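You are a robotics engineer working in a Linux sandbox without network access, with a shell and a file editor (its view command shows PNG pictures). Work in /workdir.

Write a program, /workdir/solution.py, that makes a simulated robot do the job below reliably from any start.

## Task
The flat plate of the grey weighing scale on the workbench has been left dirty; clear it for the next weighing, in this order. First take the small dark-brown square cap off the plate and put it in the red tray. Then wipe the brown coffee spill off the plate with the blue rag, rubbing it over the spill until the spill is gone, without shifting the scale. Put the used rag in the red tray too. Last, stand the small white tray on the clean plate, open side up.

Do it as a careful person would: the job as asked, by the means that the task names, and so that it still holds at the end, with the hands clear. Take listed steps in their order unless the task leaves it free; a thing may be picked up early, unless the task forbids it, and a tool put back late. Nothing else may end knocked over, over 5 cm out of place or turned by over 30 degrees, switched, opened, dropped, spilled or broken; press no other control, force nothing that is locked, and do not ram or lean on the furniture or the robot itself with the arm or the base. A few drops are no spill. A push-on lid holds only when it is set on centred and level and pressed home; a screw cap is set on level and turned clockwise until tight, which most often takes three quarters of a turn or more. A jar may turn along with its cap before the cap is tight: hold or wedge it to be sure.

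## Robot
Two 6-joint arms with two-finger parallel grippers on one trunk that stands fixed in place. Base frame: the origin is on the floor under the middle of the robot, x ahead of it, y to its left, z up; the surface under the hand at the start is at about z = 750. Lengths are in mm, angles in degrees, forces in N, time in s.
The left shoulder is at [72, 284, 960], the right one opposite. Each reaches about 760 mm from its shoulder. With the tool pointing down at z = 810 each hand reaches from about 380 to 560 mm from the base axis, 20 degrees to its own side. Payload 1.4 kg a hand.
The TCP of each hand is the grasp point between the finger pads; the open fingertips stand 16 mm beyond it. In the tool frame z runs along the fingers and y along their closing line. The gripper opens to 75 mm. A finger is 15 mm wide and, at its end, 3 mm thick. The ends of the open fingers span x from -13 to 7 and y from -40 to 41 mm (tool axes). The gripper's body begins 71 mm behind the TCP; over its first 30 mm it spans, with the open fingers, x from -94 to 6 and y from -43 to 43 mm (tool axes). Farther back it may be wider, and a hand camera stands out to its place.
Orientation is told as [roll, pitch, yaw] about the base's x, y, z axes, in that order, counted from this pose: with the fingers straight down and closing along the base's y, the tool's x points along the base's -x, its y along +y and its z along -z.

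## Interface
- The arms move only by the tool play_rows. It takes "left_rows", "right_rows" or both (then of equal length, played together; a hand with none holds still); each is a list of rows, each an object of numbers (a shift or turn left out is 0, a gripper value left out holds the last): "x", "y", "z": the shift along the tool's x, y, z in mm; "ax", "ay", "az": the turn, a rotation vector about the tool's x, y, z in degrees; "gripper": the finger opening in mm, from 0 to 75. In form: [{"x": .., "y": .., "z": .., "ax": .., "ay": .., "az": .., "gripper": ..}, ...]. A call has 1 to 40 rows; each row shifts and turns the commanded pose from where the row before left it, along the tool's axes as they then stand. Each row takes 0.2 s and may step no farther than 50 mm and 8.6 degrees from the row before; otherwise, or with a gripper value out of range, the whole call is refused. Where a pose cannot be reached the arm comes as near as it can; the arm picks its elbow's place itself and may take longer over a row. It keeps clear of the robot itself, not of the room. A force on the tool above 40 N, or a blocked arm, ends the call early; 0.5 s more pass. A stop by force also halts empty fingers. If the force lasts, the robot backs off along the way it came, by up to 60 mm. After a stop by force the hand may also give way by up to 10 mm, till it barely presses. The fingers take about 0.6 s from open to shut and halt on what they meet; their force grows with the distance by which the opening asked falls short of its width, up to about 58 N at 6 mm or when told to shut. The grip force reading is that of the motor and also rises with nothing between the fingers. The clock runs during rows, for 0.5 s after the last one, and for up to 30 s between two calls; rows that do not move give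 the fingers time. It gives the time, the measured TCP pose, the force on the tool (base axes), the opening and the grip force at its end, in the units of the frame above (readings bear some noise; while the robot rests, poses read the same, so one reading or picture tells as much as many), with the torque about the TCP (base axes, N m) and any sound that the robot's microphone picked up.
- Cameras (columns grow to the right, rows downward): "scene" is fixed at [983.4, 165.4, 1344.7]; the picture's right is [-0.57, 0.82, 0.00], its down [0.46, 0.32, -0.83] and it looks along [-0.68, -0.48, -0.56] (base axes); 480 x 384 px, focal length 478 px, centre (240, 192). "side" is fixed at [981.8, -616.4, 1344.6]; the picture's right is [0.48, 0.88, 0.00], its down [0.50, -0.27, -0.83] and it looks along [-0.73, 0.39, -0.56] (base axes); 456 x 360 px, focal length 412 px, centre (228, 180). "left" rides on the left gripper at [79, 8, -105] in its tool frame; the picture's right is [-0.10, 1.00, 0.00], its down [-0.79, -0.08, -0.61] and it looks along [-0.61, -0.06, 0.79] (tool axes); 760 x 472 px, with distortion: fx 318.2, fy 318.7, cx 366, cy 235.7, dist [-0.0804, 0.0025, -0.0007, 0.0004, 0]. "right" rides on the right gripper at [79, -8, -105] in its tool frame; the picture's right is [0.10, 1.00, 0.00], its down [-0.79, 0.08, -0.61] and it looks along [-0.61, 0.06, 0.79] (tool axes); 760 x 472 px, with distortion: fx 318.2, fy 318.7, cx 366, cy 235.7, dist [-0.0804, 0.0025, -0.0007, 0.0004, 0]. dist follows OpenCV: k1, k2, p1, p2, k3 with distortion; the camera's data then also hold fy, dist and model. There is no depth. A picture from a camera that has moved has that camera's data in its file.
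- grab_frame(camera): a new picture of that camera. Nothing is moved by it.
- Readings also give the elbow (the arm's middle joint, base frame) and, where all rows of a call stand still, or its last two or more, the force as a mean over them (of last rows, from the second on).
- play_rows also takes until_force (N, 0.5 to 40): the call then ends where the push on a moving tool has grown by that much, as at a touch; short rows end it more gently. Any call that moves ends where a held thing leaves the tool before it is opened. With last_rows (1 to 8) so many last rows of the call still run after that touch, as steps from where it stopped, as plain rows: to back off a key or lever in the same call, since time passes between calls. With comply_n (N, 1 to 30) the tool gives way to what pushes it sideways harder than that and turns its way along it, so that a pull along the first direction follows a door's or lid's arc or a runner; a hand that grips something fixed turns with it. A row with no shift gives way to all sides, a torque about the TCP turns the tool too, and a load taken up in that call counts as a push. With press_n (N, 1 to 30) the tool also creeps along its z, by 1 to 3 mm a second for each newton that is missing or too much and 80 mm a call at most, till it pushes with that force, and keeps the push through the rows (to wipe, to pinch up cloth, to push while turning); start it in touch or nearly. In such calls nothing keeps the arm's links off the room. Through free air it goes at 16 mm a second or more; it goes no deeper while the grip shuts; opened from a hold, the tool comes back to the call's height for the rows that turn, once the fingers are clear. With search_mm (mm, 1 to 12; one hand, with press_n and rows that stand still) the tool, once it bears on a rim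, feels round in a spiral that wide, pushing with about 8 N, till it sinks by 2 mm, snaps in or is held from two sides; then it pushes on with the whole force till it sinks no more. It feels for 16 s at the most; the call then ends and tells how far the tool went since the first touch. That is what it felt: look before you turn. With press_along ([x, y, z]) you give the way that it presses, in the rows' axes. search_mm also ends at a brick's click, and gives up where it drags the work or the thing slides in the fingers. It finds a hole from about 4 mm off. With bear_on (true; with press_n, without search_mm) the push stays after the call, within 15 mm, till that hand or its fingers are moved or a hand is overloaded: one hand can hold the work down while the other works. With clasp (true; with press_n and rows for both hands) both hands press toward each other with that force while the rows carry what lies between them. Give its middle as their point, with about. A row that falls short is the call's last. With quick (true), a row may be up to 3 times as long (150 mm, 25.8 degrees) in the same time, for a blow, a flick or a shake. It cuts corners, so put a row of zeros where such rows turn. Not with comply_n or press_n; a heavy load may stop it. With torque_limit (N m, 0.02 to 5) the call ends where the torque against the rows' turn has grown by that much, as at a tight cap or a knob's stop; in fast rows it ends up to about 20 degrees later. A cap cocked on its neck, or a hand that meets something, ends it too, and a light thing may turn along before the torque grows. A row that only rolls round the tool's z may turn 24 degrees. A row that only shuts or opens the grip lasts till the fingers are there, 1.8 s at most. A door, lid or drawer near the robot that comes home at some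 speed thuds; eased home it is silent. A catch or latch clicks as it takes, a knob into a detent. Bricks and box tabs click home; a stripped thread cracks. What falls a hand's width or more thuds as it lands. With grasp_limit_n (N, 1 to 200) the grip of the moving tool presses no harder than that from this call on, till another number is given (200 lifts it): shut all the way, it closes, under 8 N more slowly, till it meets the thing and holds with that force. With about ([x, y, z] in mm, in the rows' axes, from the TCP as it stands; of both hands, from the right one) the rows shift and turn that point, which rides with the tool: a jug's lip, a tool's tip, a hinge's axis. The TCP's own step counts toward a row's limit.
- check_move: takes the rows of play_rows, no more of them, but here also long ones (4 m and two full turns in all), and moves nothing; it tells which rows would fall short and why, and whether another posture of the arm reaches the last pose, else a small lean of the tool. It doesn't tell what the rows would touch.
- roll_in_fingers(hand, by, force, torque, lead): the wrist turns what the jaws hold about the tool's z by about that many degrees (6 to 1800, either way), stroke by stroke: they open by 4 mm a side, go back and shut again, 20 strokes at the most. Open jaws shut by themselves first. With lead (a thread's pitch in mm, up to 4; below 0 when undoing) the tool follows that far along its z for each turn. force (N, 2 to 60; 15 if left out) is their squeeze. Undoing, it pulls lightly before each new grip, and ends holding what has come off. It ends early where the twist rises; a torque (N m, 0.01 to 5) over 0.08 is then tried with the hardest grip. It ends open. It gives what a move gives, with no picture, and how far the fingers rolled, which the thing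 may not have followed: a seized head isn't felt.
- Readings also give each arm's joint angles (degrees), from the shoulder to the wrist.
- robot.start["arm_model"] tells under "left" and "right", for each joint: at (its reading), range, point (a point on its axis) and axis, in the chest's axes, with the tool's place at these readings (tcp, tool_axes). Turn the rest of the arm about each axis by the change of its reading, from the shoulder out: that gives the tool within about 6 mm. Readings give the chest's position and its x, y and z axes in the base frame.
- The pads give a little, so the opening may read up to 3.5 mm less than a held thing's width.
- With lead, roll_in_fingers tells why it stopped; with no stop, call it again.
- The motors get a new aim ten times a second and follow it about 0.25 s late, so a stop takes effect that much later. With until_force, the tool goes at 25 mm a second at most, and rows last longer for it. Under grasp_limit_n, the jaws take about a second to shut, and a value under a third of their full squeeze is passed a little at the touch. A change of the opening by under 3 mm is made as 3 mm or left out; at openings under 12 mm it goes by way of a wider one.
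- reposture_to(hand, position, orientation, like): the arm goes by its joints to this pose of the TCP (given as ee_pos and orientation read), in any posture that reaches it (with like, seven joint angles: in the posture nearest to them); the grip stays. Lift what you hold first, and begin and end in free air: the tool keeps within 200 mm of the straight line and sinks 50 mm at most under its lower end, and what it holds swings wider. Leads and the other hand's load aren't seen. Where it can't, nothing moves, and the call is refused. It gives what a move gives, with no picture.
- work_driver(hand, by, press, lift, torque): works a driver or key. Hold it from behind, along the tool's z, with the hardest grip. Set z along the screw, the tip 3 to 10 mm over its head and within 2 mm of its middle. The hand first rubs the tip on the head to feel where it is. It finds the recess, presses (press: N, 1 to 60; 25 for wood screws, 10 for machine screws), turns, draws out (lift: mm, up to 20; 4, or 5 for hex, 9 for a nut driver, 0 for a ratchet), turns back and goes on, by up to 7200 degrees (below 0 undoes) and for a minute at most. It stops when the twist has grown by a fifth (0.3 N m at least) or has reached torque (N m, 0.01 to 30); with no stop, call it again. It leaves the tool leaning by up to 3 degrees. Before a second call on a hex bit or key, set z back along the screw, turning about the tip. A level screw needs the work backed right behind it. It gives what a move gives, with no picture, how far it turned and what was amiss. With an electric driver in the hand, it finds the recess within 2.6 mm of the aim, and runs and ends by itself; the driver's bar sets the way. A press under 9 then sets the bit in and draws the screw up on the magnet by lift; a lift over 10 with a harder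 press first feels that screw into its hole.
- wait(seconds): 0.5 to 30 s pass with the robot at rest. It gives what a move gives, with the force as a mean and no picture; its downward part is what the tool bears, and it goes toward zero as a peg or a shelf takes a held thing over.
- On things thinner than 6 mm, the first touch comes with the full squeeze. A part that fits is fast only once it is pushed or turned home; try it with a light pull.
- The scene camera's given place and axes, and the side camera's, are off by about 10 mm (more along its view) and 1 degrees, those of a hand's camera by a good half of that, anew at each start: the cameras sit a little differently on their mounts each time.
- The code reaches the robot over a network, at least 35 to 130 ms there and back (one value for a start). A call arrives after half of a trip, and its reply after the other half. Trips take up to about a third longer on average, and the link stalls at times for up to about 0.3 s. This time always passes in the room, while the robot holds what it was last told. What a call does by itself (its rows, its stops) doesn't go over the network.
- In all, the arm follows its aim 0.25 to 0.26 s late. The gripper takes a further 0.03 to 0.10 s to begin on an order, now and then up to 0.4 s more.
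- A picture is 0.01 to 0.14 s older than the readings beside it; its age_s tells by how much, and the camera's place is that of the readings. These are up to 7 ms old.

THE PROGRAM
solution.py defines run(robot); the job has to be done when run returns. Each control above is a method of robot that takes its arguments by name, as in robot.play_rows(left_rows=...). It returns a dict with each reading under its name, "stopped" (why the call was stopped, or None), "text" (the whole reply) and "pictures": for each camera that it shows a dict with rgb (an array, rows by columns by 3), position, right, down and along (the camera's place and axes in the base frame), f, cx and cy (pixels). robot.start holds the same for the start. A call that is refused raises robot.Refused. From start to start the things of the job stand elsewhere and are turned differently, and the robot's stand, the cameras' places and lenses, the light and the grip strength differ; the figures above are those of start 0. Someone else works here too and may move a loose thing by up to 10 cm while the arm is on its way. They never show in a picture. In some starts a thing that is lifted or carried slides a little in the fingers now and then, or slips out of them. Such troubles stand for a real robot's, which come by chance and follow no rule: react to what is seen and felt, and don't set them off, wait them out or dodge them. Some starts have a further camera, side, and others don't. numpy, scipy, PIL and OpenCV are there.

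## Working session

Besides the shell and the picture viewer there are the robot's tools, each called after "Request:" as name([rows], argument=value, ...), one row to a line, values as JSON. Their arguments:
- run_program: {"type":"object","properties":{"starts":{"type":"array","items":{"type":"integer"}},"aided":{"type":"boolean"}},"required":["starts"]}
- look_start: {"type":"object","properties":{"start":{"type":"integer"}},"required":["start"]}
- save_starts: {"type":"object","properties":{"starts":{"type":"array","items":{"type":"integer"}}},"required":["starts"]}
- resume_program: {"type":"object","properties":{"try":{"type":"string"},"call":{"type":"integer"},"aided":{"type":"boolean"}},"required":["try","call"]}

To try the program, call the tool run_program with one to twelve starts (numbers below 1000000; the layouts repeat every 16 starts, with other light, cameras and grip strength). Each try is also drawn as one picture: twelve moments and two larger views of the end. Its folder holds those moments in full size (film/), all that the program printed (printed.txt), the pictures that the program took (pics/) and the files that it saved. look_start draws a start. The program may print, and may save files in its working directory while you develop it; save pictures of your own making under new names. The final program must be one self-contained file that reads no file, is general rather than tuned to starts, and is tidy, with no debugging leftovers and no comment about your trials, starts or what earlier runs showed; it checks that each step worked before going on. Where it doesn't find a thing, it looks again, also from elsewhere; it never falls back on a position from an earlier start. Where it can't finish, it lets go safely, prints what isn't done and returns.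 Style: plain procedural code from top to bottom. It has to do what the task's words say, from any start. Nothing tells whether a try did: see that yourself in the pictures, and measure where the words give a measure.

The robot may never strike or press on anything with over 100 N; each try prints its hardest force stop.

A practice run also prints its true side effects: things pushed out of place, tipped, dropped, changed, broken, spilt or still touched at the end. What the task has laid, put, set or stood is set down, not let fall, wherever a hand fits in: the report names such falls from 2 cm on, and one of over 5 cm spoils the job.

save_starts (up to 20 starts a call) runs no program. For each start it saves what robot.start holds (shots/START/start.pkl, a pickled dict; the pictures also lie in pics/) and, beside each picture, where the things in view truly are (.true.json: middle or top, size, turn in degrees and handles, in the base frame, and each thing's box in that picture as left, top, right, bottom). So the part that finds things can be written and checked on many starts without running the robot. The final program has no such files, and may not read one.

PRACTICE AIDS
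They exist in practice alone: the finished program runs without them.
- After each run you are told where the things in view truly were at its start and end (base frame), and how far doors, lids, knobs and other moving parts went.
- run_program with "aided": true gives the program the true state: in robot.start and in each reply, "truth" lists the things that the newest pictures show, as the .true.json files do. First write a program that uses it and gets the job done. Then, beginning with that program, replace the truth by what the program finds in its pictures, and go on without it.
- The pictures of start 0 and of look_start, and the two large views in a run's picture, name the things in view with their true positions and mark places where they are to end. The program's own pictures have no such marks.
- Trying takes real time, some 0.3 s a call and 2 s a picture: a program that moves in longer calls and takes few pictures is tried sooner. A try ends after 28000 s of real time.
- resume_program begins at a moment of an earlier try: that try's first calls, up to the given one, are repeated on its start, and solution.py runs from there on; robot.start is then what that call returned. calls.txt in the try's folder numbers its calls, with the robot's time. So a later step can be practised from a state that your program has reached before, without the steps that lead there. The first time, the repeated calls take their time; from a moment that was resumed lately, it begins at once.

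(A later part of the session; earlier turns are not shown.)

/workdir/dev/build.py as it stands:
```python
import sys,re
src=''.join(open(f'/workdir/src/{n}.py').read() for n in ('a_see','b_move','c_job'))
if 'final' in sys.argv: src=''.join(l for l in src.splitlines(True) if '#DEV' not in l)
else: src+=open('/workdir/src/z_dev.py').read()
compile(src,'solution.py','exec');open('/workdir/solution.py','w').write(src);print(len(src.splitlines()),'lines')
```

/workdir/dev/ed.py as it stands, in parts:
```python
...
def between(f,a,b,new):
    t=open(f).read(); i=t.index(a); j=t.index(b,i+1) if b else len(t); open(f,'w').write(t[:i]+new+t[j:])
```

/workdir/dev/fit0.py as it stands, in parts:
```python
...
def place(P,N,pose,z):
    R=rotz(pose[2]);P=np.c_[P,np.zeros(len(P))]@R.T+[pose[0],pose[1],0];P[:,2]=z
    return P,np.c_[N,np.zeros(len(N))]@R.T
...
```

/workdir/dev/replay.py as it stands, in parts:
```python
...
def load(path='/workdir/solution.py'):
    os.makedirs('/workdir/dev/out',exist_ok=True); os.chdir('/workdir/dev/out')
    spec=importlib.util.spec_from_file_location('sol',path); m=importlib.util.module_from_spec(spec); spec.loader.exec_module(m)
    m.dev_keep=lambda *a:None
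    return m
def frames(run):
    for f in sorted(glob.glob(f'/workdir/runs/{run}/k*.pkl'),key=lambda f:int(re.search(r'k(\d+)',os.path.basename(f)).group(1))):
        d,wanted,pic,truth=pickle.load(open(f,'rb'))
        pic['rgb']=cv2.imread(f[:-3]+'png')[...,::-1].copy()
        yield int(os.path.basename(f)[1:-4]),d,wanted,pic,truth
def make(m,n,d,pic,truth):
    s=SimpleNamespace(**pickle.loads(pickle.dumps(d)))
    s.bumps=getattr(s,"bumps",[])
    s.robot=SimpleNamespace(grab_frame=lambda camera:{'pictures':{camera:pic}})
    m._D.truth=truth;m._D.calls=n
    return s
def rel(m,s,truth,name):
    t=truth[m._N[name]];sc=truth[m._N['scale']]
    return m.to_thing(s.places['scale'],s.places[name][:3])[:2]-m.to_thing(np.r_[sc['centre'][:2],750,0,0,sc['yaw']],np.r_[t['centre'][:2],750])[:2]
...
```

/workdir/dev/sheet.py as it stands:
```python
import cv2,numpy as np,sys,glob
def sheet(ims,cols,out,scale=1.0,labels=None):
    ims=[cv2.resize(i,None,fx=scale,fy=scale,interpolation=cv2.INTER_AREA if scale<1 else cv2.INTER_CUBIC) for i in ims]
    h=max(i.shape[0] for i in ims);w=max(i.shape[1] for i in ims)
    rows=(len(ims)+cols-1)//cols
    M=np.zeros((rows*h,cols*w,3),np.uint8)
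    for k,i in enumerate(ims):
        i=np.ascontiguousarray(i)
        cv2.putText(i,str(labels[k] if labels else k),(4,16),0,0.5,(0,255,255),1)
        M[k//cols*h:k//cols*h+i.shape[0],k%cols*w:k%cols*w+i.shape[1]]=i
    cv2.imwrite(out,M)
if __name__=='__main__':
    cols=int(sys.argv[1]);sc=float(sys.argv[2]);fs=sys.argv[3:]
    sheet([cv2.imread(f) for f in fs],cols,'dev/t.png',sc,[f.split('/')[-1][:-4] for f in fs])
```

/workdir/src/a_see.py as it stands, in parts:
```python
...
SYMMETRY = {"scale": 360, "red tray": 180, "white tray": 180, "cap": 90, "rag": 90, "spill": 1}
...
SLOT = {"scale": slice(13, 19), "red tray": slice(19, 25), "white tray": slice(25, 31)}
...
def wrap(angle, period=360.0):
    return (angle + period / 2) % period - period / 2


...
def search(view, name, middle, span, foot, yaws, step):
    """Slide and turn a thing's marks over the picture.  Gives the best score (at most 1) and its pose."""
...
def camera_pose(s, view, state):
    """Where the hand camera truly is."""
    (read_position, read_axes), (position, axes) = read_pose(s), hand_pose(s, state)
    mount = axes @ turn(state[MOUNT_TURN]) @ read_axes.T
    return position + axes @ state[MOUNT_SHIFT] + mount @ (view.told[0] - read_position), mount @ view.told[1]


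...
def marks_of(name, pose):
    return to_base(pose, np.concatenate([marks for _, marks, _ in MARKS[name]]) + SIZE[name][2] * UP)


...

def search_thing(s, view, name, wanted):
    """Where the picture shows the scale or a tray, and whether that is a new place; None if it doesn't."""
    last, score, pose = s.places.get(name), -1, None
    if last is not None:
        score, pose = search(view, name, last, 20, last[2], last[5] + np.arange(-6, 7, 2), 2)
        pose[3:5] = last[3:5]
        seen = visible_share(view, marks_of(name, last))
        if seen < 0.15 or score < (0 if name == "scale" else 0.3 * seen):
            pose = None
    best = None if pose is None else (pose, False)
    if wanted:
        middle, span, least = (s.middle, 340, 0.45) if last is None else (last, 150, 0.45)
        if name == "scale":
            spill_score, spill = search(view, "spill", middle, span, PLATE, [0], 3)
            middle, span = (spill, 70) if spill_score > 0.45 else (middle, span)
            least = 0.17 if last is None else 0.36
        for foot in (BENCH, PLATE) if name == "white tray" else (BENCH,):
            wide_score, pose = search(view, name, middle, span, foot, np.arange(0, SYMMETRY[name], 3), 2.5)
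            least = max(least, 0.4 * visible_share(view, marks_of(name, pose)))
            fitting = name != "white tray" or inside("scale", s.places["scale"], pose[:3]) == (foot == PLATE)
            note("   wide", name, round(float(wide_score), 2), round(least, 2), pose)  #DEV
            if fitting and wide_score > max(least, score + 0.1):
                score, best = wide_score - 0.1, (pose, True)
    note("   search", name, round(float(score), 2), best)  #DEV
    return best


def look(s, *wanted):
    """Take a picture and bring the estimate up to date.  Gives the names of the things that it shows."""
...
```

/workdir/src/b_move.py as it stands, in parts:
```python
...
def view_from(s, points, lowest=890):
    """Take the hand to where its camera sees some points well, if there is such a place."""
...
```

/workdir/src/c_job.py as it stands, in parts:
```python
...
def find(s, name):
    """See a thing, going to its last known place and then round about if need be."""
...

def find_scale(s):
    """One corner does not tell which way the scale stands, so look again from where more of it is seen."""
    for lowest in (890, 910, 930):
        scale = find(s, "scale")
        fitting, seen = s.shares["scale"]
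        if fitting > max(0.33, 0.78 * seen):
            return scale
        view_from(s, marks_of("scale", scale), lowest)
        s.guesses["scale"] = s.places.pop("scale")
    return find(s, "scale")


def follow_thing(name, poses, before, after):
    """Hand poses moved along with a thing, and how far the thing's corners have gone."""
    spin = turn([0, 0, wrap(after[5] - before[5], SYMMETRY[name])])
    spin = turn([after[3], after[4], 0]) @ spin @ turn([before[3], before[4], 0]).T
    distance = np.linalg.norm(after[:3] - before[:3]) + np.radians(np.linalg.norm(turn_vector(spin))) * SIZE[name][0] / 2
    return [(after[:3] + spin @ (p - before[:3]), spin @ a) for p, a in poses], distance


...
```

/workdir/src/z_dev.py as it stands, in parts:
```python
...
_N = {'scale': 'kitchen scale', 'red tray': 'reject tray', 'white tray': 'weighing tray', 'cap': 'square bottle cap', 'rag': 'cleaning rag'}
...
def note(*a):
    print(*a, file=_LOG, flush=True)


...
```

Request:
run_program(starts=[1,33,49,65,81], aided=true)

```text
start 1: the program ran to its end; ended at 36 s after 29 calls; force stops 0; side effects: none; picture: runs/023_start1/film.png
truly, at the start (base frame, mm): square bottle cap middle [205.0, 300.0, 781.0], turned 61.0 degrees; reject tray middle [247.0, 124.0, 767.0], turned -48.0 degrees; cleaning rag middle [375.0, 245.0, 751.0], its own corners [[261.0, 242.0, 751.0], [374.0, 134.0, 751.0], [485.0, 245.0, 753.0], [371.0, 354.0, 751.0]], 100% lying open; weighing tray middle [55.0, 501.0, 760.0], turned -7.0 degrees; kitchen scale pan top [204.0, 345.0, 768.0], turned -45.0 degrees; kitchen scale middle [191.0, 332.0, 759.0], turned -45.0 degrees; kitchen scale tare button middle [169.0, 233.0, 769.0], slid to -0.0 (shut 0.0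, open 2.0); middle press air lever middle [145.0, 614.0, 794.0], turned to 0.0 degrees (shut 90.0, open 0.0); wand stem middle [483.0, 574.0, 763.0], turned 20.0 degrees; wand stem middle [458.0, 616.0, 763.0], turned -68.0 degrees; parts tray middle [488.0, 615.0, 762.0], turned -48.0 degrees; wand stem middle [452.0, 645.0, 763.0], turned -61.0 degrees; wand stem middle [514.0, 631.0, 763.0], turned 39.0 degrees; right press trigger middle [583.0, 192.0, 785.0], slid to -0.0 (shut 0.0, open 3.0); hex key middle [375.0, 714.0, 752.0], turned 35.0 degrees; tip tray middle [661.0, 541.0, 757.0], turned 45.0 degrees
truly, at the end (base frame, mm): square bottle cap middle [205.0, 300.0, 781.0], turned 61.0 degrees; reject tray middle [247.0, 124.0, 767.0], turned -48.0 degrees; cleaning rag middle [375.0, 245.0, 751.0], its own corners [[261.0, 242.0, 751.0], [374.0, 134.0, 751.0], [485.0, 245.0, 753.0], [371.0, 354.0, 751.0]], 100% lying open; weighing tray middle [55.0, 501.0, 760.0], turned -7.0 degrees; kitchen scale pan top [204.0, 345.0, 768.0], turned -45.0 degrees; kitchen scale tare button middle [169.0, 233.0, 769.0], slid to -0.0 (shut 0.0, open 2.0); staking pin middle [563.0, 265.0, 796.0], slid to -0.0 (shut 0.0, open 6.0); kitchen scale middle [191.0, 332.0, 759.0], turned -45.0 degrees; right press trigger middle [583.0, 192.0, 785.0], slid to -0.0 (shut 0.0, open 3.0); wand stem middle [483.0, 574.0, 763.0], turned 20.0 degrees
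truly, parts that move: kitchen scale tare button slides from 0 (shut) to 2 (open) mm: -0 at the start, -0 to -0 on the way, -0 at the end; middle press air lever turns from 90 (shut) to 0 (open) degrees: 0 at the start, 0 to 0 on the way, 0 at the end; right press trigger slides from 0 (shut) to 3 (open) mm: -0 at the start, -0 to -0 on the way, -0 at the end; staking pin slides from 0 (shut) to 6 (open) mm: -0 at the start, -0 to -0 on the way, -0 at the end
Done: cap and rag are in the red tray, and the white tray stands on the clean plate.

start 33: the program ran to its end; ended at 66 s after 43 calls; force stops 0; side effects: none; picture: runs/023_start33/film.png
truly, at the start (base frame, mm): square bottle cap middle [205.0, 300.0, 781.0], turned 61.0 degrees; reject tray middle [247.0, 124.0, 767.0], turned -48.0 degrees; cleaning rag middle [375.0, 245.0, 751.0], its own corners [[261.0, 242.0, 751.0], [374.0, 134.0, 751.0], [485.0, 245.0, 753.0], [371.0, 354.0, 751.0]], 100% lying open; weighing tray middle [55.0, 501.0, 760.0], turned -7.0 degrees; kitchen scale pan top [204.0, 345.0, 768.0], turned -45.0 degrees; kitchen scale middle [191.0, 332.0, 759.0], turned -45.0 degrees; kitchen scale tare button middle [169.0, 233.0, 769.0], slid to -0.0 (shut 0.0, open 2.0); middle press air lever middle [145.0, 614.0, 794.0], turned to 0.0 degrees (shut 90.0, open 0.0); wand stem middle [483.0, 574.0, 763.0], turned 20.0 degrees; right press trigger middle [583.0, 192.0, 785.0], slid to -0.0 (shut 0.0, open 3.0); wand stem middle [458.0, 616.0, 763.0], turned -68.0 degrees; parts tray middle [488.0, 615.0, 762.0], turned -48.0 degrees; wand stem middle [452.0, 645.0, 763.0], turned -61.0 degrees; wand stem middle [514.0, 631.0, 763.0], turned 39.0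 degrees; hex key middle [375.0, 714.0, 752.0], turned 35.0 degrees
truly, at the end (base frame, mm): square bottle cap middle [205.0, 300.0, 781.0], turned 61.0 degrees; reject tray middle [247.0, 124.0, 767.0], turned -48.0 degrees; cleaning rag middle [375.0, 245.0, 751.0], its own corners [[261.0, 242.0, 751.0], [374.0, 134.0, 751.0], [485.0, 245.0, 753.0], [371.0, 354.0, 751.0]], 100% lying open; weighing tray middle [55.0, 501.0, 760.0], turned -7.0 degrees; kitchen scale pan top [204.0, 345.0, 768.0], turned -45.0 degrees; kitchen scale middle [191.0, 332.0, 759.0], turned -45.0 degrees; kitchen scale tare button middle [169.0, 233.0, 769.0], slid to -0.0 (shut 0.0, open 2.0); staking pin middle [563.0, 265.0, 796.0], slid to -0.0 (shut 0.0, open 6.0); right press trigger middle [583.0, 192.0, 785.0], slid to -0.0 (shut 0.0, open 3.0); wand stem middle [483.0, 574.0, 763.0], turned 20.0 degrees; middle press air lever middle [145.0, 614.0, 794.0], turned to 0.0 degrees (shut 90.0, open 0.0); wand stem middle [458.0, 616.0, 763.0], turned -68.0 degrees; parts tray middle [488.0, 615.0, 762.0], turned -48.0 degrees; staking pin middle [657.0, 170.0, 796.0], slid to -0.0 (shut 0.0, open 6.0); wand stem middle [452.0, 645.0, 763.0], turned -61.0 degrees; wand stem middle [514.0, 631.0, 763.0], turned 39.0 degrees
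truly, parts that move: kitchen scale tare button slides from 0 (shut) to 2 (open) mm: -0 at the start, -0 to -0 on the way, -0 at the end; middle press air lever turns from 90 (shut) to 0 (open) degrees: 0 at the start, 0 to 0 on the way, 0 at the end; right press trigger slides from 0 (shut) to 3 (open) mm: -0 at the start, -0 to -0 on the way, -0 at the end; staking pin slides from 0 (shut) to 6 (open) mm: -0 at the start, -0 to -0 on the way, -0 at the end
Done: cap and rag are in the red tray, and the white tray stands on the clean plate.

start 49: the program ran to its end; ended at 37 s after 25 calls; force stops 0; side effects: none; picture: runs/023_start49/film.png
truly, at the start (base frame, mm): square bottle cap middle [205.0, 300.0, 781.0], turned 61.0 degrees; reject tray middle [247.0, 124.0, 767.0], turned -48.0 degrees; cleaning rag middle [375.0, 245.0, 751.0], its own corners [[261.0, 242.0, 751.0], [374.0, 134.0, 751.0], [485.0, 245.0, 753.0], [371.0, 354.0, 751.0]], 100% lying open; weighing tray middle [55.0, 501.0, 760.0], turned -7.0 degrees; kitchen scale pan top [204.0, 345.0, 768.0], turned -45.0 degrees; kitchen scale middle [191.0, 332.0, 759.0], turned -45.0 degrees; kitchen scale tare button middle [169.0, 233.0, 769.0], slid to -0.0 (shut 0.0, open 2.0); middle press air lever middle [145.0, 614.0, 794.0], turned to 0.0 degrees (shut 90.0, open 0.0); wand stem middle [483.0, 574.0, 763.0], turned 20.0 degrees; wand stem middle [458.0, 616.0, 763.0], turned -68.0 degrees; staking pin middle [563.0, 265.0, 796.0], slid to -0.0 (shut 0.0, open 6.0); parts tray middle [488.0, 615.0, 762.0], turned -48.0 degrees; wand stem middle [452.0, 645.0, 763.0], turned -61.0 degrees; wand stem middle [514.0, 631.0, 763.0], turned 39.0 degrees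; hex key middle [375.0, 714.0, 752.0], turned 35.0 degrees; right press trigger middle [583.0, 192.0, 785.0], slid to -0.0 (shut 0.0, open 3.0)
truly, at the end (base frame, mm): square bottle cap middle [205.0, 300.0, 781.0], turned 61.0 degrees; reject tray middle [247.0, 124.0, 767.0], turned -48.0 degrees; cleaning rag middle [375.0, 245.0, 751.0], its own corners [[261.0, 242.0, 751.0], [374.0, 134.0, 751.0], [485.0, 245.0, 753.0], [371.0, 354.0, 751.0]], 100% lying open; weighing tray middle [55.0, 501.0, 760.0], turned -7.0 degrees; kitchen scale pan top [204.0, 345.0, 768.0], turned -45.0 degrees; kitchen scale tare button middle [169.0, 233.0, 769.0], slid to -0.0 (shut 0.0, open 2.0); kitchen scale middle [191.0, 332.0, 759.0], turned -45.0 degrees; staking pin middle [563.0, 265.0, 796.0], slid to -0.0 (shut 0.0, open 6.0); right press trigger middle [583.0, 192.0, 785.0], slid to -0.0 (shut 0.0, open 3.0); middle press air lever middle [145.0, 614.0, 794.0], turned to 0.0 degrees (shut 90.0, open 0.0); wand stem middle [483.0, 574.0, 763.0], turned 20.0 degrees
truly, parts that move: kitchen scale tare button slides from 0 (shut) to 2 (open) mm: -0 at the start, -0 to -0 on the way, -0 at the end; middle press air lever turns from 90 (shut) to 0 (open) degrees: 0 at the start, 0 to 0 on the way, 0 at the end; staking pin slides from 0 (shut) to 6 (open) mm: -0 at the start, -0 to -0 on the way, -0 at the end; right press trigger slides from 0 (shut) to 3 (open) mm: -0 at the start, -0 to -0 on the way, -0 at the end
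Done: cap and rag are in the red tray, and the white tray stands on the clean plate.

start 65: the program ran to its end; ended at 35 s after 27 calls; force stops 0; side effects: none; picture: runs/023_start65/film.png
truly, at the start (base frame, mm): square bottle cap middle [205.0, 300.0, 781.0], turned 61.0 degrees; reject tray middle [247.0, 124.0, 767.0], turned -48.0 degrees; cleaning rag middle [375.0, 245.0, 751.0], its own corners [[261.0, 242.0, 751.0], [374.0, 134.0, 751.0], [485.0, 245.0, 753.0], [371.0, 354.0, 751.0]], 100% lying open; weighing tray middle [55.0, 501.0, 760.0], turned -7.0 degrees; kitchen scale pan top [204.0, 345.0, 768.0], turned -45.0 degrees; kitchen scale middle [191.0, 332.0, 759.0], turned -45.0 degrees; kitchen scale tare button middle [169.0, 233.0, 769.0], slid to -0.0 (shut 0.0, open 2.0); middle press air lever middle [145.0, 614.0, 794.0], turned to 0.0 degrees (shut 90.0, open 0.0); wand stem middle [483.0, 574.0, 763.0], turned 20.0 degrees; wand stem middle [458.0, 616.0, 763.0], turned -68.0 degrees; parts tray middle [488.0, 615.0, 762.0], turned -48.0 degrees; wand stem middle [452.0, 645.0, 763.0], turned -61.0 degrees; right press trigger middle [583.0, 192.0, 785.0], slid to -0.0 (shut 0.0, open 3.0); wand stem middle [514.0, 631.0, 763.0], turned 39.0 degrees; hex key middle [375.0, 714.0, 752.0], turned 35.0 degrees
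truly, at the end (base frame, mm): square bottle cap middle [205.0, 300.0, 781.0], turned 61.0 degrees; reject tray middle [247.0, 124.0, 767.0], turned -48.0 degrees; cleaning rag middle [375.0, 245.0, 751.0], its own corners [[261.0, 242.0, 751.0], [374.0, 134.0, 751.0], [485.0, 245.0, 753.0], [371.0, 354.0, 751.0]], 100% lying open; weighing tray middle [55.0, 501.0, 760.0], turned -7.0 degrees; kitchen scale pan top [204.0, 345.0, 768.0], turned -45.0 degrees; kitchen scale tare button middle [169.0, 233.0, 769.0], slid to -0.0 (shut 0.0, open 2.0); kitchen scale middle [191.0, 332.0, 759.0], turned -45.0 degrees; right press trigger middle [583.0, 192.0, 785.0], slid to -0.0 (shut 0.0, open 3.0); staking pin middle [563.0, 265.0, 796.0], slid to -0.0 (shut 0.0, open 6.0); staking pin middle [657.0, 170.0, 796.0], slid to -0.0 (shut 0.0, open 6.0)
truly, parts that move: kitchen scale tare button slides from 0 (shut) to 2 (open) mm: -0 at the start, -0 to -0 on the way, -0 at the end; middle press air lever turns from 90 (shut) to 0 (open) degrees: 0 at the start, 0 to 0 on the way, 0 at the end; right press trigger slides from 0 (shut) to 3 (open) mm: -0 at the start, -0 to -0 on the way, -0 at the end; staking pin slides from 0 (shut) to 6 (open) mm: -0 at the start, -0 to -0 on the way, -0 at the end
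Done: cap and rag are in the red tray, and the white tray stands on the clean plate.

start 81: the program ran to its end; ended at 56 s after 40 calls; force stops 0; side effects: none; picture: runs/023_start81/film.png
truly, at the start (base frame, mm): square bottle cap middle [205.0, 300.0, 781.0], turned 61.0 degrees; reject tray middle [247.0, 124.0, 767.0], turned -48.0 degrees; cleaning rag middle [375.0, 245.0, 751.0], its own corners [[261.0, 242.0, 751.0], [374.0, 134.0, 751.0], [485.0, 245.0, 753.0], [371.0, 354.0, 751.0]], 100% lying open; weighing tray middle [55.0, 501.0, 760.0], turned -7.0 degrees; kitchen scale pan top [204.0, 345.0, 768.0], turned -45.0 degrees; kitchen scale middle [191.0, 332.0, 759.0], turned -45.0 degrees; kitchen scale tare button middle [169.0, 233.0, 769.0], slid to -0.0 (shut 0.0, open 2.0); middle press air lever middle [145.0, 614.0, 794.0], turned to 0.0 degrees (shut 90.0, open 0.0); right press trigger middle [583.0, 192.0, 785.0], slid to -0.0 (shut 0.0, open 3.0); wand stem middle [483.0, 574.0, 763.0], turned 20.0 degrees; wand stem middle [458.0, 616.0, 763.0], turned -68.0 degrees
truly, at the end (base frame, mm): square bottle cap middle [205.0, 300.0, 781.0], turned 61.0 degrees; reject tray middle [247.0, 124.0, 767.0], turned -48.0 degrees; cleaning rag middle [375.0, 245.0, 751.0], its own corners [[261.0, 242.0, 751.0], [374.0, 134.0, 751.0], [485.0, 245.0, 753.0], [371.0, 354.0, 751.0]], 100% lying open; weighing tray middle [55.0, 501.0, 760.0], turned -7.0 degrees; kitchen scale pan top [204.0, 345.0, 768.0], turned -45.0 degrees; kitchen scale middle [191.0, 332.0, 759.0], turned -45.0 degrees; kitchen scale tare button middle [169.0, 233.0, 769.0], slid to -0.0 (shut 0.0, open 2.0); middle press air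 lever middle [145.0, 614.0, 794.0], turned to 0.0 degrees (shut 90.0, open 0.0); staking pin middle [563.0, 265.0, 796.0], slid to -0.0 (shut 0.0, open 6.0); wand stem middle [483.0, 574.0, 763.0], turned 20.0 degrees; wand stem middle [458.0, 616.0, 763.0], turned -68.0 degrees; parts tray middle [488.0, 615.0, 762.0], turned -48.0 degrees; wand stem middle [452.0, 645.0, 763.0], turned -61.0 degrees; right press trigger middle [583.0, 192.0, 785.0], slid to -0.0 (shut 0.0, open 3.0); wand stem middle [514.0, 631.0, 763.0], turned 39.0 degrees; hex key middle [375.0, 714.0, 752.0], turned 35.0 degrees
truly, parts that move: kitchen scale tare button slides from 0 (shut) to 2 (open) mm: -0 at the start, -0 to -0 on the way, -0 at the end; middle press air lever turns from 90 (shut) to 0 (open) degrees: 0 at the start, 0 to 0 on the way, 0 at the end; right press trigger slides from 0 (shut) to 3 (open) mm: -0 at the start, -0 to -0 on the way, -0 at the end; staking pin slides from 0 (shut) to 6 (open) mm: -0 at the start, -0 to -0 on the way, -0 at the end
Done: cap and rag are in the red tray, and the white tray stands on the clean plate.
```

```bash
cd /workdir; grep -H RESULT runs/023*/log.txt | sed 's/runs.//; s/log.txt//'; for r in 33 81 1 49 65; do echo == $r; cat runs/023_start$r/log.txt | grep "wide scale\|  fit\|move\|!!!\|=====" | sed '/put the cap/q' | awk '/move/{m=$0;next} /wide/{if(m)printf "%s", substr(m,1,62);m=""; printf "%s", substr($0,1,90);next} {print}' | sed 's/  */ /g; s/750. 0. 0.//' | head -14; done
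```

```text
023_start1/:RESULT 29 scale [6.6 0.8] -0.0 red tray [ 1.1 -3.5] -0.8 cap [-2.8  1.1] 9.0
023_start33/:RESULT 43 scale [-11.8  -0.4] -6.1 red tray [13.9 38. ] -6.2 cap [ 4.5 25.6] -5.0
023_start49/:RESULT 25 scale [ 1.9 -3.3] 0.3 red tray [2.1 3.2] 1.3 cap [-0.1 -1.2] -1.0
023_start65/:RESULT 27 scale [ 8.2 -0.2] -1.1 red tray [ 0.6 -3. ] -1.9 cap [-3.1  1.1] -5.0
023_start81/:RESULT 40 scale [0.  1.2] -0.1 red tray [ 1.4 -0.4] -0.8 cap [ 1.9 -1.9] 3.0
== 33
===== find the scale
 [10] 19.4 move [244.1 219.3 970.6] [14.5 0.3 -0.2 -0. ] off wide scale 0.21 0.17 [218.5 338.5  309. ] fit {'scale': '0.18/0.40', 'red tray': '0.79/0.85'}
 fit {'red tray': '0.84/0.89'}
 [15] 28.4 move [218. 327. 927.6] [76.4 1.2 14.5 0.2] off wide scale 0.15 0.17 [189.5 339.5  309. ] [19] 33.6 move [332.3 194.3 891.8] [31.2 -0.8 -0.3 0. ] off wide scale 0.22 0.17 [217. 384.5 750. 0. 0. 222. ] fit {'scale': '0.25/0.25', 'red tray': '0.52/0.52'}
 [24] 40.3 move [269.5 463.7 890.5] [-71.4 0.2 15.4 0. ] wide scale 0.18 0.17 [181. 348.  312.] fit {'scale': '0.20/0.28'}
 [29] 48.0 move [246.7 379. 909.7] [87.1 0.4 14.3 0. ] off wide scale 0.17 0.17 [187. 337.5  312. ] fit {'scale': '0.22/0.31'}
 [32] 51.0 move [208.7 352.4 929.1] [86.6 -0.5 15.1 -0.1] off wide scale 0.21 0.17 [184. 330.  309.] fit {'scale': '0.25/0.33'}
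===== put the cap in the red tray
== 81
===== find the scale
 [7] 13.3 move [163.7 184.2 929.6] [-95.9 -0.3 15. -0. ] wide scale 0.13 0.17 [122.5 314.  3. ] fit {'red tray': '0.89/0.89'}
 [13] 24.9 move [232.1 376. 887. ] [ 0.4 0.2 15.8 0. ] off wide scale 0.13 0.17 [184. 332.  312.] fit {'red tray': '0.42/0.42'}
 [16] 28.3 move [284.3 372.3 970.6] [-36.7 0.3 -1.4 -0. ] wide scale 0.12 0.17 [142.5 379.5  357. ] fit {'red tray': '0.81/0.92'}
 [20] 32.1 move [296.6 300.8 930.5] [ 2. 0.1 14.2 0. ] off wide scale 0.18 0.19 [197.5 334.  315. ] fit {'red tray': '0.85/0.94'}
 [24] 36.3 move [310.7 134.8 971.3] [61.8 -0.8 -0.3 0. ] off wide scale 0.3 0.17 [197.5 328.  315. ] fit {'scale': '0.32/0.33', 'red tray': '0.56/0.56'}
 [28] 41.3 move [283.3 313.6 891.4] [99.6 0.8 -0.8 -0. ] off wide scale 0.32 0.19 [195. 336.5  315. ] fit {'scale': '0.37/0.38'}
===== put the cap in the red tray
== 1
===== find the scale
 [7] 11.0 move [224.6 249.2 931. ] [-58.1 0.1 0.2 0. ] wide scale 0.16 0.17 [213. 323.5  309. ] fit {'red tray': '0.77/0.89'}
 [13] 21.5 move [185.1 474.2 968.3] [-27.7 0.2 0.7 0. ] wide scale 0.17 0.17 [174. 347.  309.] fit {'red tray': '0.21/0.32'}
 [18] 26.8 move [299.5 316.7 969.9] [12.1 -0.5 -0.4 0. ] off wide scale 0.13 0.17 [199. 340.  315.] fit {'red tray': '0.53/0.55'}
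 [22] 29.9 move [299.6 367.8 926.7] [23.6 0.4 0.6 0. ] off wide scale 0.15 0.17 [205. 337.5  315. ] [26] 34.2 move [352.2 167. 889.5] [54.5 -0.7 15. -0.1] off wide scale 0.28 0.17 [203. 329. 750. 0. 0. 315.] fit {'scale': '0.36/0.36', 'red tray': '0.53/0.53'}
===== put the cap in the red tray
== 49
===== find the scale
 [7] 10.9 move [235.2 237.9 970.2] [-57.6 0.8 -20.2 -0.1] wide scale 0.15 0.17 [537.5 357.  300. ] fit {'red tray': '0.85/0.94'}
 [12] 20.1 move [250.7 244.2 926.6] [28.3 0.5 15.1 0.1] off wide scale 0.21 0.17 [199. 337.5  312. ] fit {'scale': '0.31/0.36', 'red tray': '0.85/0.92'}
 [16] 25.3 move [336.9 319.6 891.4] [98.2 0.2 0.1 0. ] off wide scale 0.37 0.22 [202. 339.  315.] fit {'scale': '0.41/0.46'}
===== put the cap in the red tray
== 65
===== find the scale
 [7] 11.6 move [220.6 237.3 971.4] [-59. 0.6 -19.9 -0.1] wide scale 0.16 0.17 [276.5 280.5  264. ] fit {'red tray': '0.87/0.95'}
 [13] 22.4 move [231.2 357.3 888. ] [ 0.4 0. 15.4 0. ] off wide scale 0.16 0.17 [191. 339.5  312. ] [17] 26.3 move [295.3 293.6 971.6] [13. 0.1 -0.3 -0. ] off wide scale 0.16 0.17 [208. 379. 750. 0. 0. 219.] fit {'red tray': '0.53/0.53'}
 [20] 29.3 move [285.2 284.2 929.2] [ 2.8 0.2 14.2 0. ] off wide scale 0.19 0.2 [211.5 333.5  309. ] fit {'red tray': '0.94/0.95'}
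 [24] 33.7 move [297.9 113.8 933.2] [62.3 -1.4 -0.1 0. ] off wide scale 0.42 0.23 [209. 328.5  315. ] fit {'scale': '0.43/0.45', 'red tray': '0.76/0.76'}
===== put the cap in the red tray
```

```bash
cd /workdir && ls runs/023_start33/v*.jpg; grep "look\|^       \|^lock" runs/023_start33/log.txt | sed 's/ tilt .*//; s/\[ */[/g; s/  */ /g' | cut -c1-170; python3 dev/sheet.py 3 0.7 $(ls runs/023_start33/v*.jpg | head -9)
```

```text
runs/023_start33/v012.jpg
runs/023_start33/v016.jpg
runs/023_start33/v020.jpg
runs/023_start33/v025.jpg
runs/023_start33/v030.jpg
runs/023_start33/v033.jpg
runs/023_start33/v034.jpg
runs/023_start33/v038.jpg
runs/023_start33/v039.jpg
runs/023_start33/v043.jpg
lock 0.8082953 [-5.9 0. -0.2] [263. 127. 750. 0. 0. 126.] 0.74/0.89 [0. 0. 0. -0.7 -0.6 1. -0.1]
lock 0.80018914 [-5.9 -3. -0.2] [267. 111. 750. 0. 0. 126.] 0.74/0.92 [0. 0.1 0. -0.8 -0.8 1.3 -0.1]
lock 0.79951197 [-2.9 -3. -0.2] [255. 107. 750. 0. 0. 126.] 0.73/0.90 [0.1 0.3 0. -1. -0.7 1.3 -0.1]
lock 0.76990503 [-2.9 0. -0.2] [251. 127. 750. 0. 0. 126.] 0.74/0.89 [0.1 0.2 0. -0.9 -0.7 1.3 -0.1]
lock 0.76235855 [-2.9 -9. -0.2] [263.6 129.9 750. 0. 0. 126. ] 0.81/0.87 [0.2 -1.4 0. -0.8 -1.4 3.4 -0.1]
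lock 0.7527546 [0.1 -9. -0.2] [263.6 117.9 750. 0. 0. 126. ] 0.79/0.89 [0.2 -1.3 0. -0.9 -1.3 3.5 -0.1]
lock 0.7422345 [0.1 -6. -0.2] [251.6 121.9 750. 0. 0. 126. ] 0.82/0.89 [0.3 -1.5 0. -0.9 -1.6 3.5 -0.1]
lock 0.73191494 [-5.9 -9. -0.2] [263.6 141.9 750. 0. 0. 126. ] 0.82/0.89 [0.2 -1.5 0. -0.8 -1.5 3.5 -0.1]
 [12] look ['red tray'] dq [0.3 -1.7 0. -0.8 -1.6 3.6 -0.1] tcp err [4.7 -3.8 4.7] mount [0. -0.1 -0.2 10.5 0.3 -0.4]
 red tray [253.4 127.2 750. -0. 0. 128.1] 
 [16] look [] dq [0.3 -1.7 0. -0.8 -1.6 3.6 -0.1] tcp err [-5. 4. -2.8] mount [0. -0.1 -0.2 10.5 0.3 -0.4]
 [20] look ['scale', 'red tray'] dq [0.2 -1.4 0. -1.5 -1. 3.1 -0.1] tcp err [6.8 -3.8 4. ] mount [-0. -0. -0.2 10.5 0.3 -0.4]
 scale [213.8 380.1 750. 0. 0. 221.9] err [22.8 48.1 0. ] yaw -93.1 rel [0. 0. 0.]
 red tray [250.1 127.2 750. -0. 0. 127.6] err [3.1 3.2 -0. ] yaw -4.4 rel [-44.8 320. 0. ]
 [25] look ['scale'] dq [0.2 -1.5 0. -1.5 -0.2 2.8 -1.3] tcp err [1.8 3. 6.5] mount [0.2 -0.3 -0.1 10.6 0.4 -0.4]
 scale [180.4 340.9 750. 0. -0. 309.8] err [-10.6 8.9 -0. ] yaw -5.2 rel [0. 0. 0.]
 [30] look ['scale'] dq [0.2 -1.7 0. -1.3 0.2 2.5 -1.6] tcp err [-5.6 0.1 -3.4] mount [0.2 -0.2 -0.1 10.5 0.4 -0.3]
 scale [184.3 333.8 750. 0. 0. 310.2] err [-6.7 1.8 0. ] yaw -4.8 rel [0. 0. 0.]
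 [33] look ['scale'] dq [0.3 -1.8 0. -1.2 0.3 3. -1.2] tcp err [-7. -0.4 -5.2] mount [0.2 -0.3 -0.1 10.5 0.4 -0.3]
 scale [182.5 331.5 750. -0. -0. 309.4] err [-8.5 -0.5 -0. ] yaw -5.6 rel [0. 0. 0.]
 [34] look ['scale'] dq [0.4 -1.8 0. -1.2 0.4 3.2 -1. ] tcp err [-6.5 -0.2 -5.4] mount [0.3 -0.4 -0.1 10.4 0.4 -0.2]
 scale [182.3 331.8 750. -0. -0. 309.5] err [-8.7 -0.2 -0. ] yaw -5.5 rel [0. 0. 0.]
 [38] look ['red tray'] dq [0.6 -2.3 0. -1.8 1.3 3.6 -1. ] tcp err [2.8 -1.1 4.1] mount [0.3 -0.2 -0.1 10.4 0.4 -0.2]
 red tray [251. 130.4 750. -0.1 0. 126.2] err [4. 6.4 -0. ] yaw -5.8 rel [13.7 35.1 -0.1]
 [39] look ['red tray'] dq [0.8 -2.4 0. -1.9 1.6 4. -1.1] tcp err [2.6 -0.7 4.8] mount [0.4 -0.1 -0.1 10.3 0.5 -0.2]
 red tray [251.1 131.8 750. -0.1 0. 125.8] err [4.1 7.8 -0. ] yaw -6.2 rel [13.9 38. -0.1]
 cap None 
 [43] look [] dq [0.8 -2.4 0. -1.9 1.6 4. -1.1] tcp err [4. 1. 4.3] mount [0.4 -0.1 -0.1 10.3 0.5 -0.2]
 cap [212.5 310.8 768. 0. 0. 56. ] err [7.5 10.8 0. ] yaw -5.0 rel [4.5 25.6 -0. ]
```

View /workdir/dev/t.png

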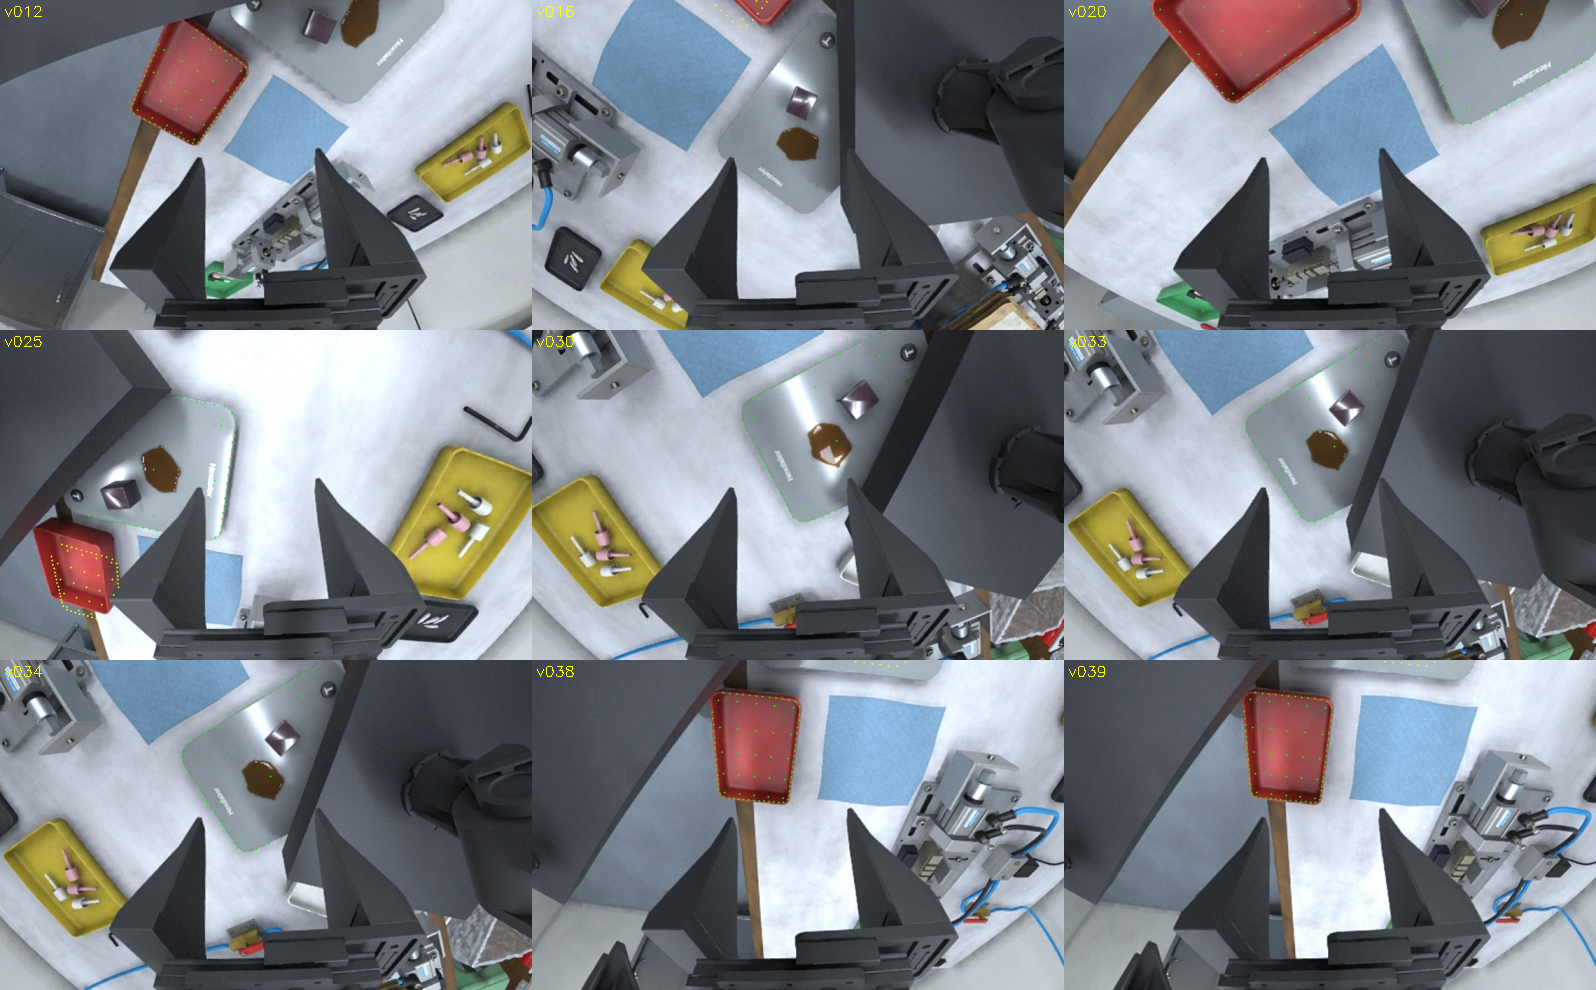

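```bash
cd /workdir && python3 - <<'E'
import sys; sys.path.insert(0,'dev'); from ed import *
sub(A,'''def search_thing(s, view, name, wanted):''','''def uncertainty(s, view, name):
    """By how much the camera may well see a thing off its estimated place."""
    def seen_at(state):
        position, axes = camera_pose(s, view, state)
        return (state[SLOT[name]][:3] - position) @ axes

    return np.linalg.norm([seen_at(s.state + step) for step in np.linalg.cholesky(s.covariance).T] - seen_at(s.state))


def search_thing(s, view, name, wanted):''')
sub(A,'''        score, pose = search(view, name, last, 20, last[2], last[5] + np.arange(-6, 7, 2), 2)
''','''        span = np.clip(2.5 * uncertainty(s, view, name), 20, 50)
        note("   span", name, round(span))  #DEV
        score, pose = search(view, name, last, span, last[2], last[5] + np.arange(-6, 7, 2), 2)
''')
sub(A,'''least = 0.17 if last is None else 0.36''','''least = 0.17 if last is None or spill_score > 0.45 else 0.36''')
between(C,'def find_scale(s):','def follow_thing(','''def find_scale(s):
    """One corner does not tell which way the scale stands, so look again from where more of it is seen."""
    scale = find(s, "scale")
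    for lowest in (890, 910, 930):
        fitting, seen = s.shares["scale"]
        if fitting > max(0.33, 0.78 * seen):
            break
        view_from(s, marks_of("scale", scale), lowest)
        scale = find(s, "scale")
    return scale


''')
E
python3 dev/build.py; cat > dev/t2.py <<'E'
import sys;sys.path.insert(0,'/workdir/dev')
from replay import *
m=load();m.dev_look=lambda *a:None
for run in sys.argv[1:]:
    print('==',run);s=None
    for i,(n,d,w,pic,truth) in enumerate(frames(run)):
        if i>9: break
        t=make(m,n,d,pic,truth)
        if s is not None: t.state,t.covariance,t.angles,t.places=s.state,s.covariance,s.angles,s.places
        s=t;log=[];m.note=lambda *a:log.append(a)
        f=m.look(s,*w)
        o=[f"{k[0]} {m.wrap(s.places[k][5]-truth[m._N[k]]['yaw'],m.SYMMETRY[k]):.1f} {rel(m,s,truth,k) if k!='scale' and 'scale' in s.places else ''}" for k in s.places if k in m.SLOT and m._N[k] in truth and m._N['scale'] in truth]
        print(n,[l[2] for l in log if l[0].strip()=='span'],[list(l[1].values()) for l in log if l[0].strip()=='fit'],s.state[:7],*o)
E
python3 dev/t2.py 023_start33 023_start81 023_start1 017_start65
```

```text
1452 lines
== 023_start33
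12 [20] [['0.17/0.40', '0.77/0.85'], ['0.84/0.89']] [ 0.3 -1.7  0.  -0.8 -1.6  3.6 -0.1] r -3.9 
16 [37] [] [ 0.3 -1.7  0.  -0.8 -1.6  3.6 -0.1] r -3.9 
20 [34] [['0.25/0.25', '0.52/0.52']] [ 0.2 -1.4  0.  -1.5 -1.   3.1 -0.1] r -4.4 [-44.5 319.9] s -93.0 
25 [34, 38] [['0.24/0.31', '0.47/0.81']] [-0.4 -1.2  0.  -1.2 -0.1  1.5  2.3] r -2.1 [1.2 3.4] s -0.9 
30 [20, 26] [['0.29/0.39']] [-0.2 -1.6  0.  -1.5  0.4  1.5  1.6] r -2.3 [1.1 3. ] s -1.0 
33 [20, 20] [['0.28/0.38']] [-0.2 -1.4  0.  -1.4 -0.1  1.5  2.1] r -1.9 [1. 3.] s -0.6 
34 [20, 20] [['0.27/0.38']] [-0.2 -1.3  0.  -1.4 -0.1  1.4  2.1] r -1.9 [1. 3.] s -0.6 
38 [25, 34] [['0.74/0.90']] [-0.2 -1.3  0.  -1.1  0.2  1.8  2.1] r -1.8 [2.5 3.8] s -0.6 
39 [20, 20] [['0.17/0.18', '0.79/0.89']] [-0.  -1.1  0.  -1.4  0.6  1.5  2.9] r -1.3 [ 1.  -2.2] s -0.3 
43 [20, 23] [['0.23/0.36', '0.24/0.73'], ['0.23/0.36']] [-0.4 -0.8  0.  -0.7 -0.   1.7  3.1] r -1.1 [ 1.1 -1.9] s -0.1 
== 023_start81
9 [20] [['0.89/0.89']] [ 0.4 -0.2  0.  -0.  -0.4  2.4  0.6] r -3.5 
14 [50] [['0.42/0.42']] [-0.   0.3  0.  -2.1  0.2  1.4  1.9] r -1.8 
17 [24] [['0.77/0.90']] [ 0.2 -0.8  0.  -1.6 -0.5  1.5  2.2] r -2.2 
21 [20] [['0.85/0.94']] [ 0.3  0.5  0.  -1.2 -1.3  2.   3.6] r -0.3 
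25 [21] [['0.33/0.34', '0.56/0.56']] [ 0.3  0.4  0.  -1.4 -0.5  2.   3.5] r -0.4 [ 0.7 -3.9] s 0.4 
29 [22, 26] [['0.39/0.40']] [ 0.4  0.3  0.  -1.2 -0.3  1.7  3.6] r -0.1 [ 0.8 -3.1] s 0.6 
30 [20, 20] [['0.40/0.40']] [ 0.4  0.3  0.  -1.2 -0.3  1.7  3.6] r -0.1 [ 0.9 -3. ] s 0.6 
35 [22, 29] [['0.20/0.20', '0.68/0.77']] [ 0.2  0.4  0.  -1.8  0.3  1.8  3.3] r -1.0 [ 0.7 -2.4] s 0.3 
36 [20, 20] [['0.20/0.20', '0.71/0.77']] [ 0.2  0.4  0.  -2.3  0.8  2.   3.2] r -1.2 [ 0.6 -2.1] s 0.2 
40 [20, 22] [['0.28/0.32', '0.19/0.26']] [ 0.4  0.1  0.  -1.8  0.2  1.8  3. ] r -0.7 [1.1 0.1] s 0.1 
== 023_start1
9 [20] [['0.76/0.89']] [ 0.5 -0.8  0.  -0.9 -2.   3.   0.1] r -4.8 
14 [50] [['0.34/0.34']] [ 0.4 -3.   0.   0.7 -1.1  2.2  4.7] r 1.0 
19 [23] [['0.53/0.55']] [ 0.3 -3.4  0.   0.8 -0.9  2.4  4.4] r 0.7 
23 [20] [] [ 0.3 -3.4  0.   0.8 -0.9  2.4  4.4] r 0.7 
27 [29] [['0.34/0.34', '0.53/0.53']] [ 0.4 -1.7  0.   0.6 -1.7  2.6  4.3] r 0.2 [ 1.4 -2.4] s 0.7 
28 [20, 20] [['0.35/0.35', '0.53/0.53']] [ 0.5 -1.7  0.   0.7 -1.8  2.7  4.3] r 0.1 [ 1.4 -2.4] s 0.6 
29 [20, 20] [['0.34/0.34', '0.53/0.53']] [ 0.6 -1.6  0.   0.7 -1.8  2.7  4.3] r -0.0 [ 1.3 -2.4] s 0.5 
== 017_start65
9 [20] [['0.90/0.95']] [ 0.5  0.8  0.  -1.9 -1.1  3.5 -0.4] r -5.0 
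14 [42] [['0.74/0.74']] [ 0.4 -1.8  0.  -4.   1.5  3.1  2.8] r -2.4 
18 [22] [['0.25/0.29', '0.53/0.53']] [ 0.3 -0.6  0.  -3.3  0.4  2.7  2.7] r -2.2 [ 2.7 -4.8] s -1.5 
19 [20, 20] [['0.25/0.29', '0.52/0.53']] [ 0.3 -0.5  0.  -3.2  0.3  2.6  2.7] r -2.2 [ 2.3 -4.6] s -1.5 
20 [20, 20] [['0.25/0.29', '0.52/0.53']] [ 0.4 -0.5  0.  -3.1  0.3  2.6  2.7] r -2.1 [ 2.2 -4.3] s -1.6 
21 [20, 20] [['0.24/0.29', '0.53/0.53']] [ 0.4 -0.4  0.  -3.1  0.2  2.6  2.7] r -2.0 [ 2.2 -4.1] s -1.6 
26 [21, 24] [['0.20/0.31', '0.24/0.24']] [-0.  -0.3  0.  -1.1 -1.8  2.8  3.2] r -1.2 [ 0.7 -0.4] s -0.6 
32 [20, 20] [['0.28/0.31', '0.29/0.29']] [-0.1 -0.4  0.  -0.6 -2.4  2.7  3.2] r -1.1 [ 0.4 -0.3] s -0.5 
34 [20, 20] [['0.23/0.28', '0.16/0.16']] [-0.4 -0.5  0.  -0.3 -2.8  2.7  3.3] r -1.4 [ 0.6 -0.6] s -0.4 
40 [20, 20] [['0.27/0.31', '0.31/0.31']] [-0.4 -0.5  0.  -0.2 -2.9  2.5  3.2] r -1.5 [ 0.7 -1.2] s -0.4 
```

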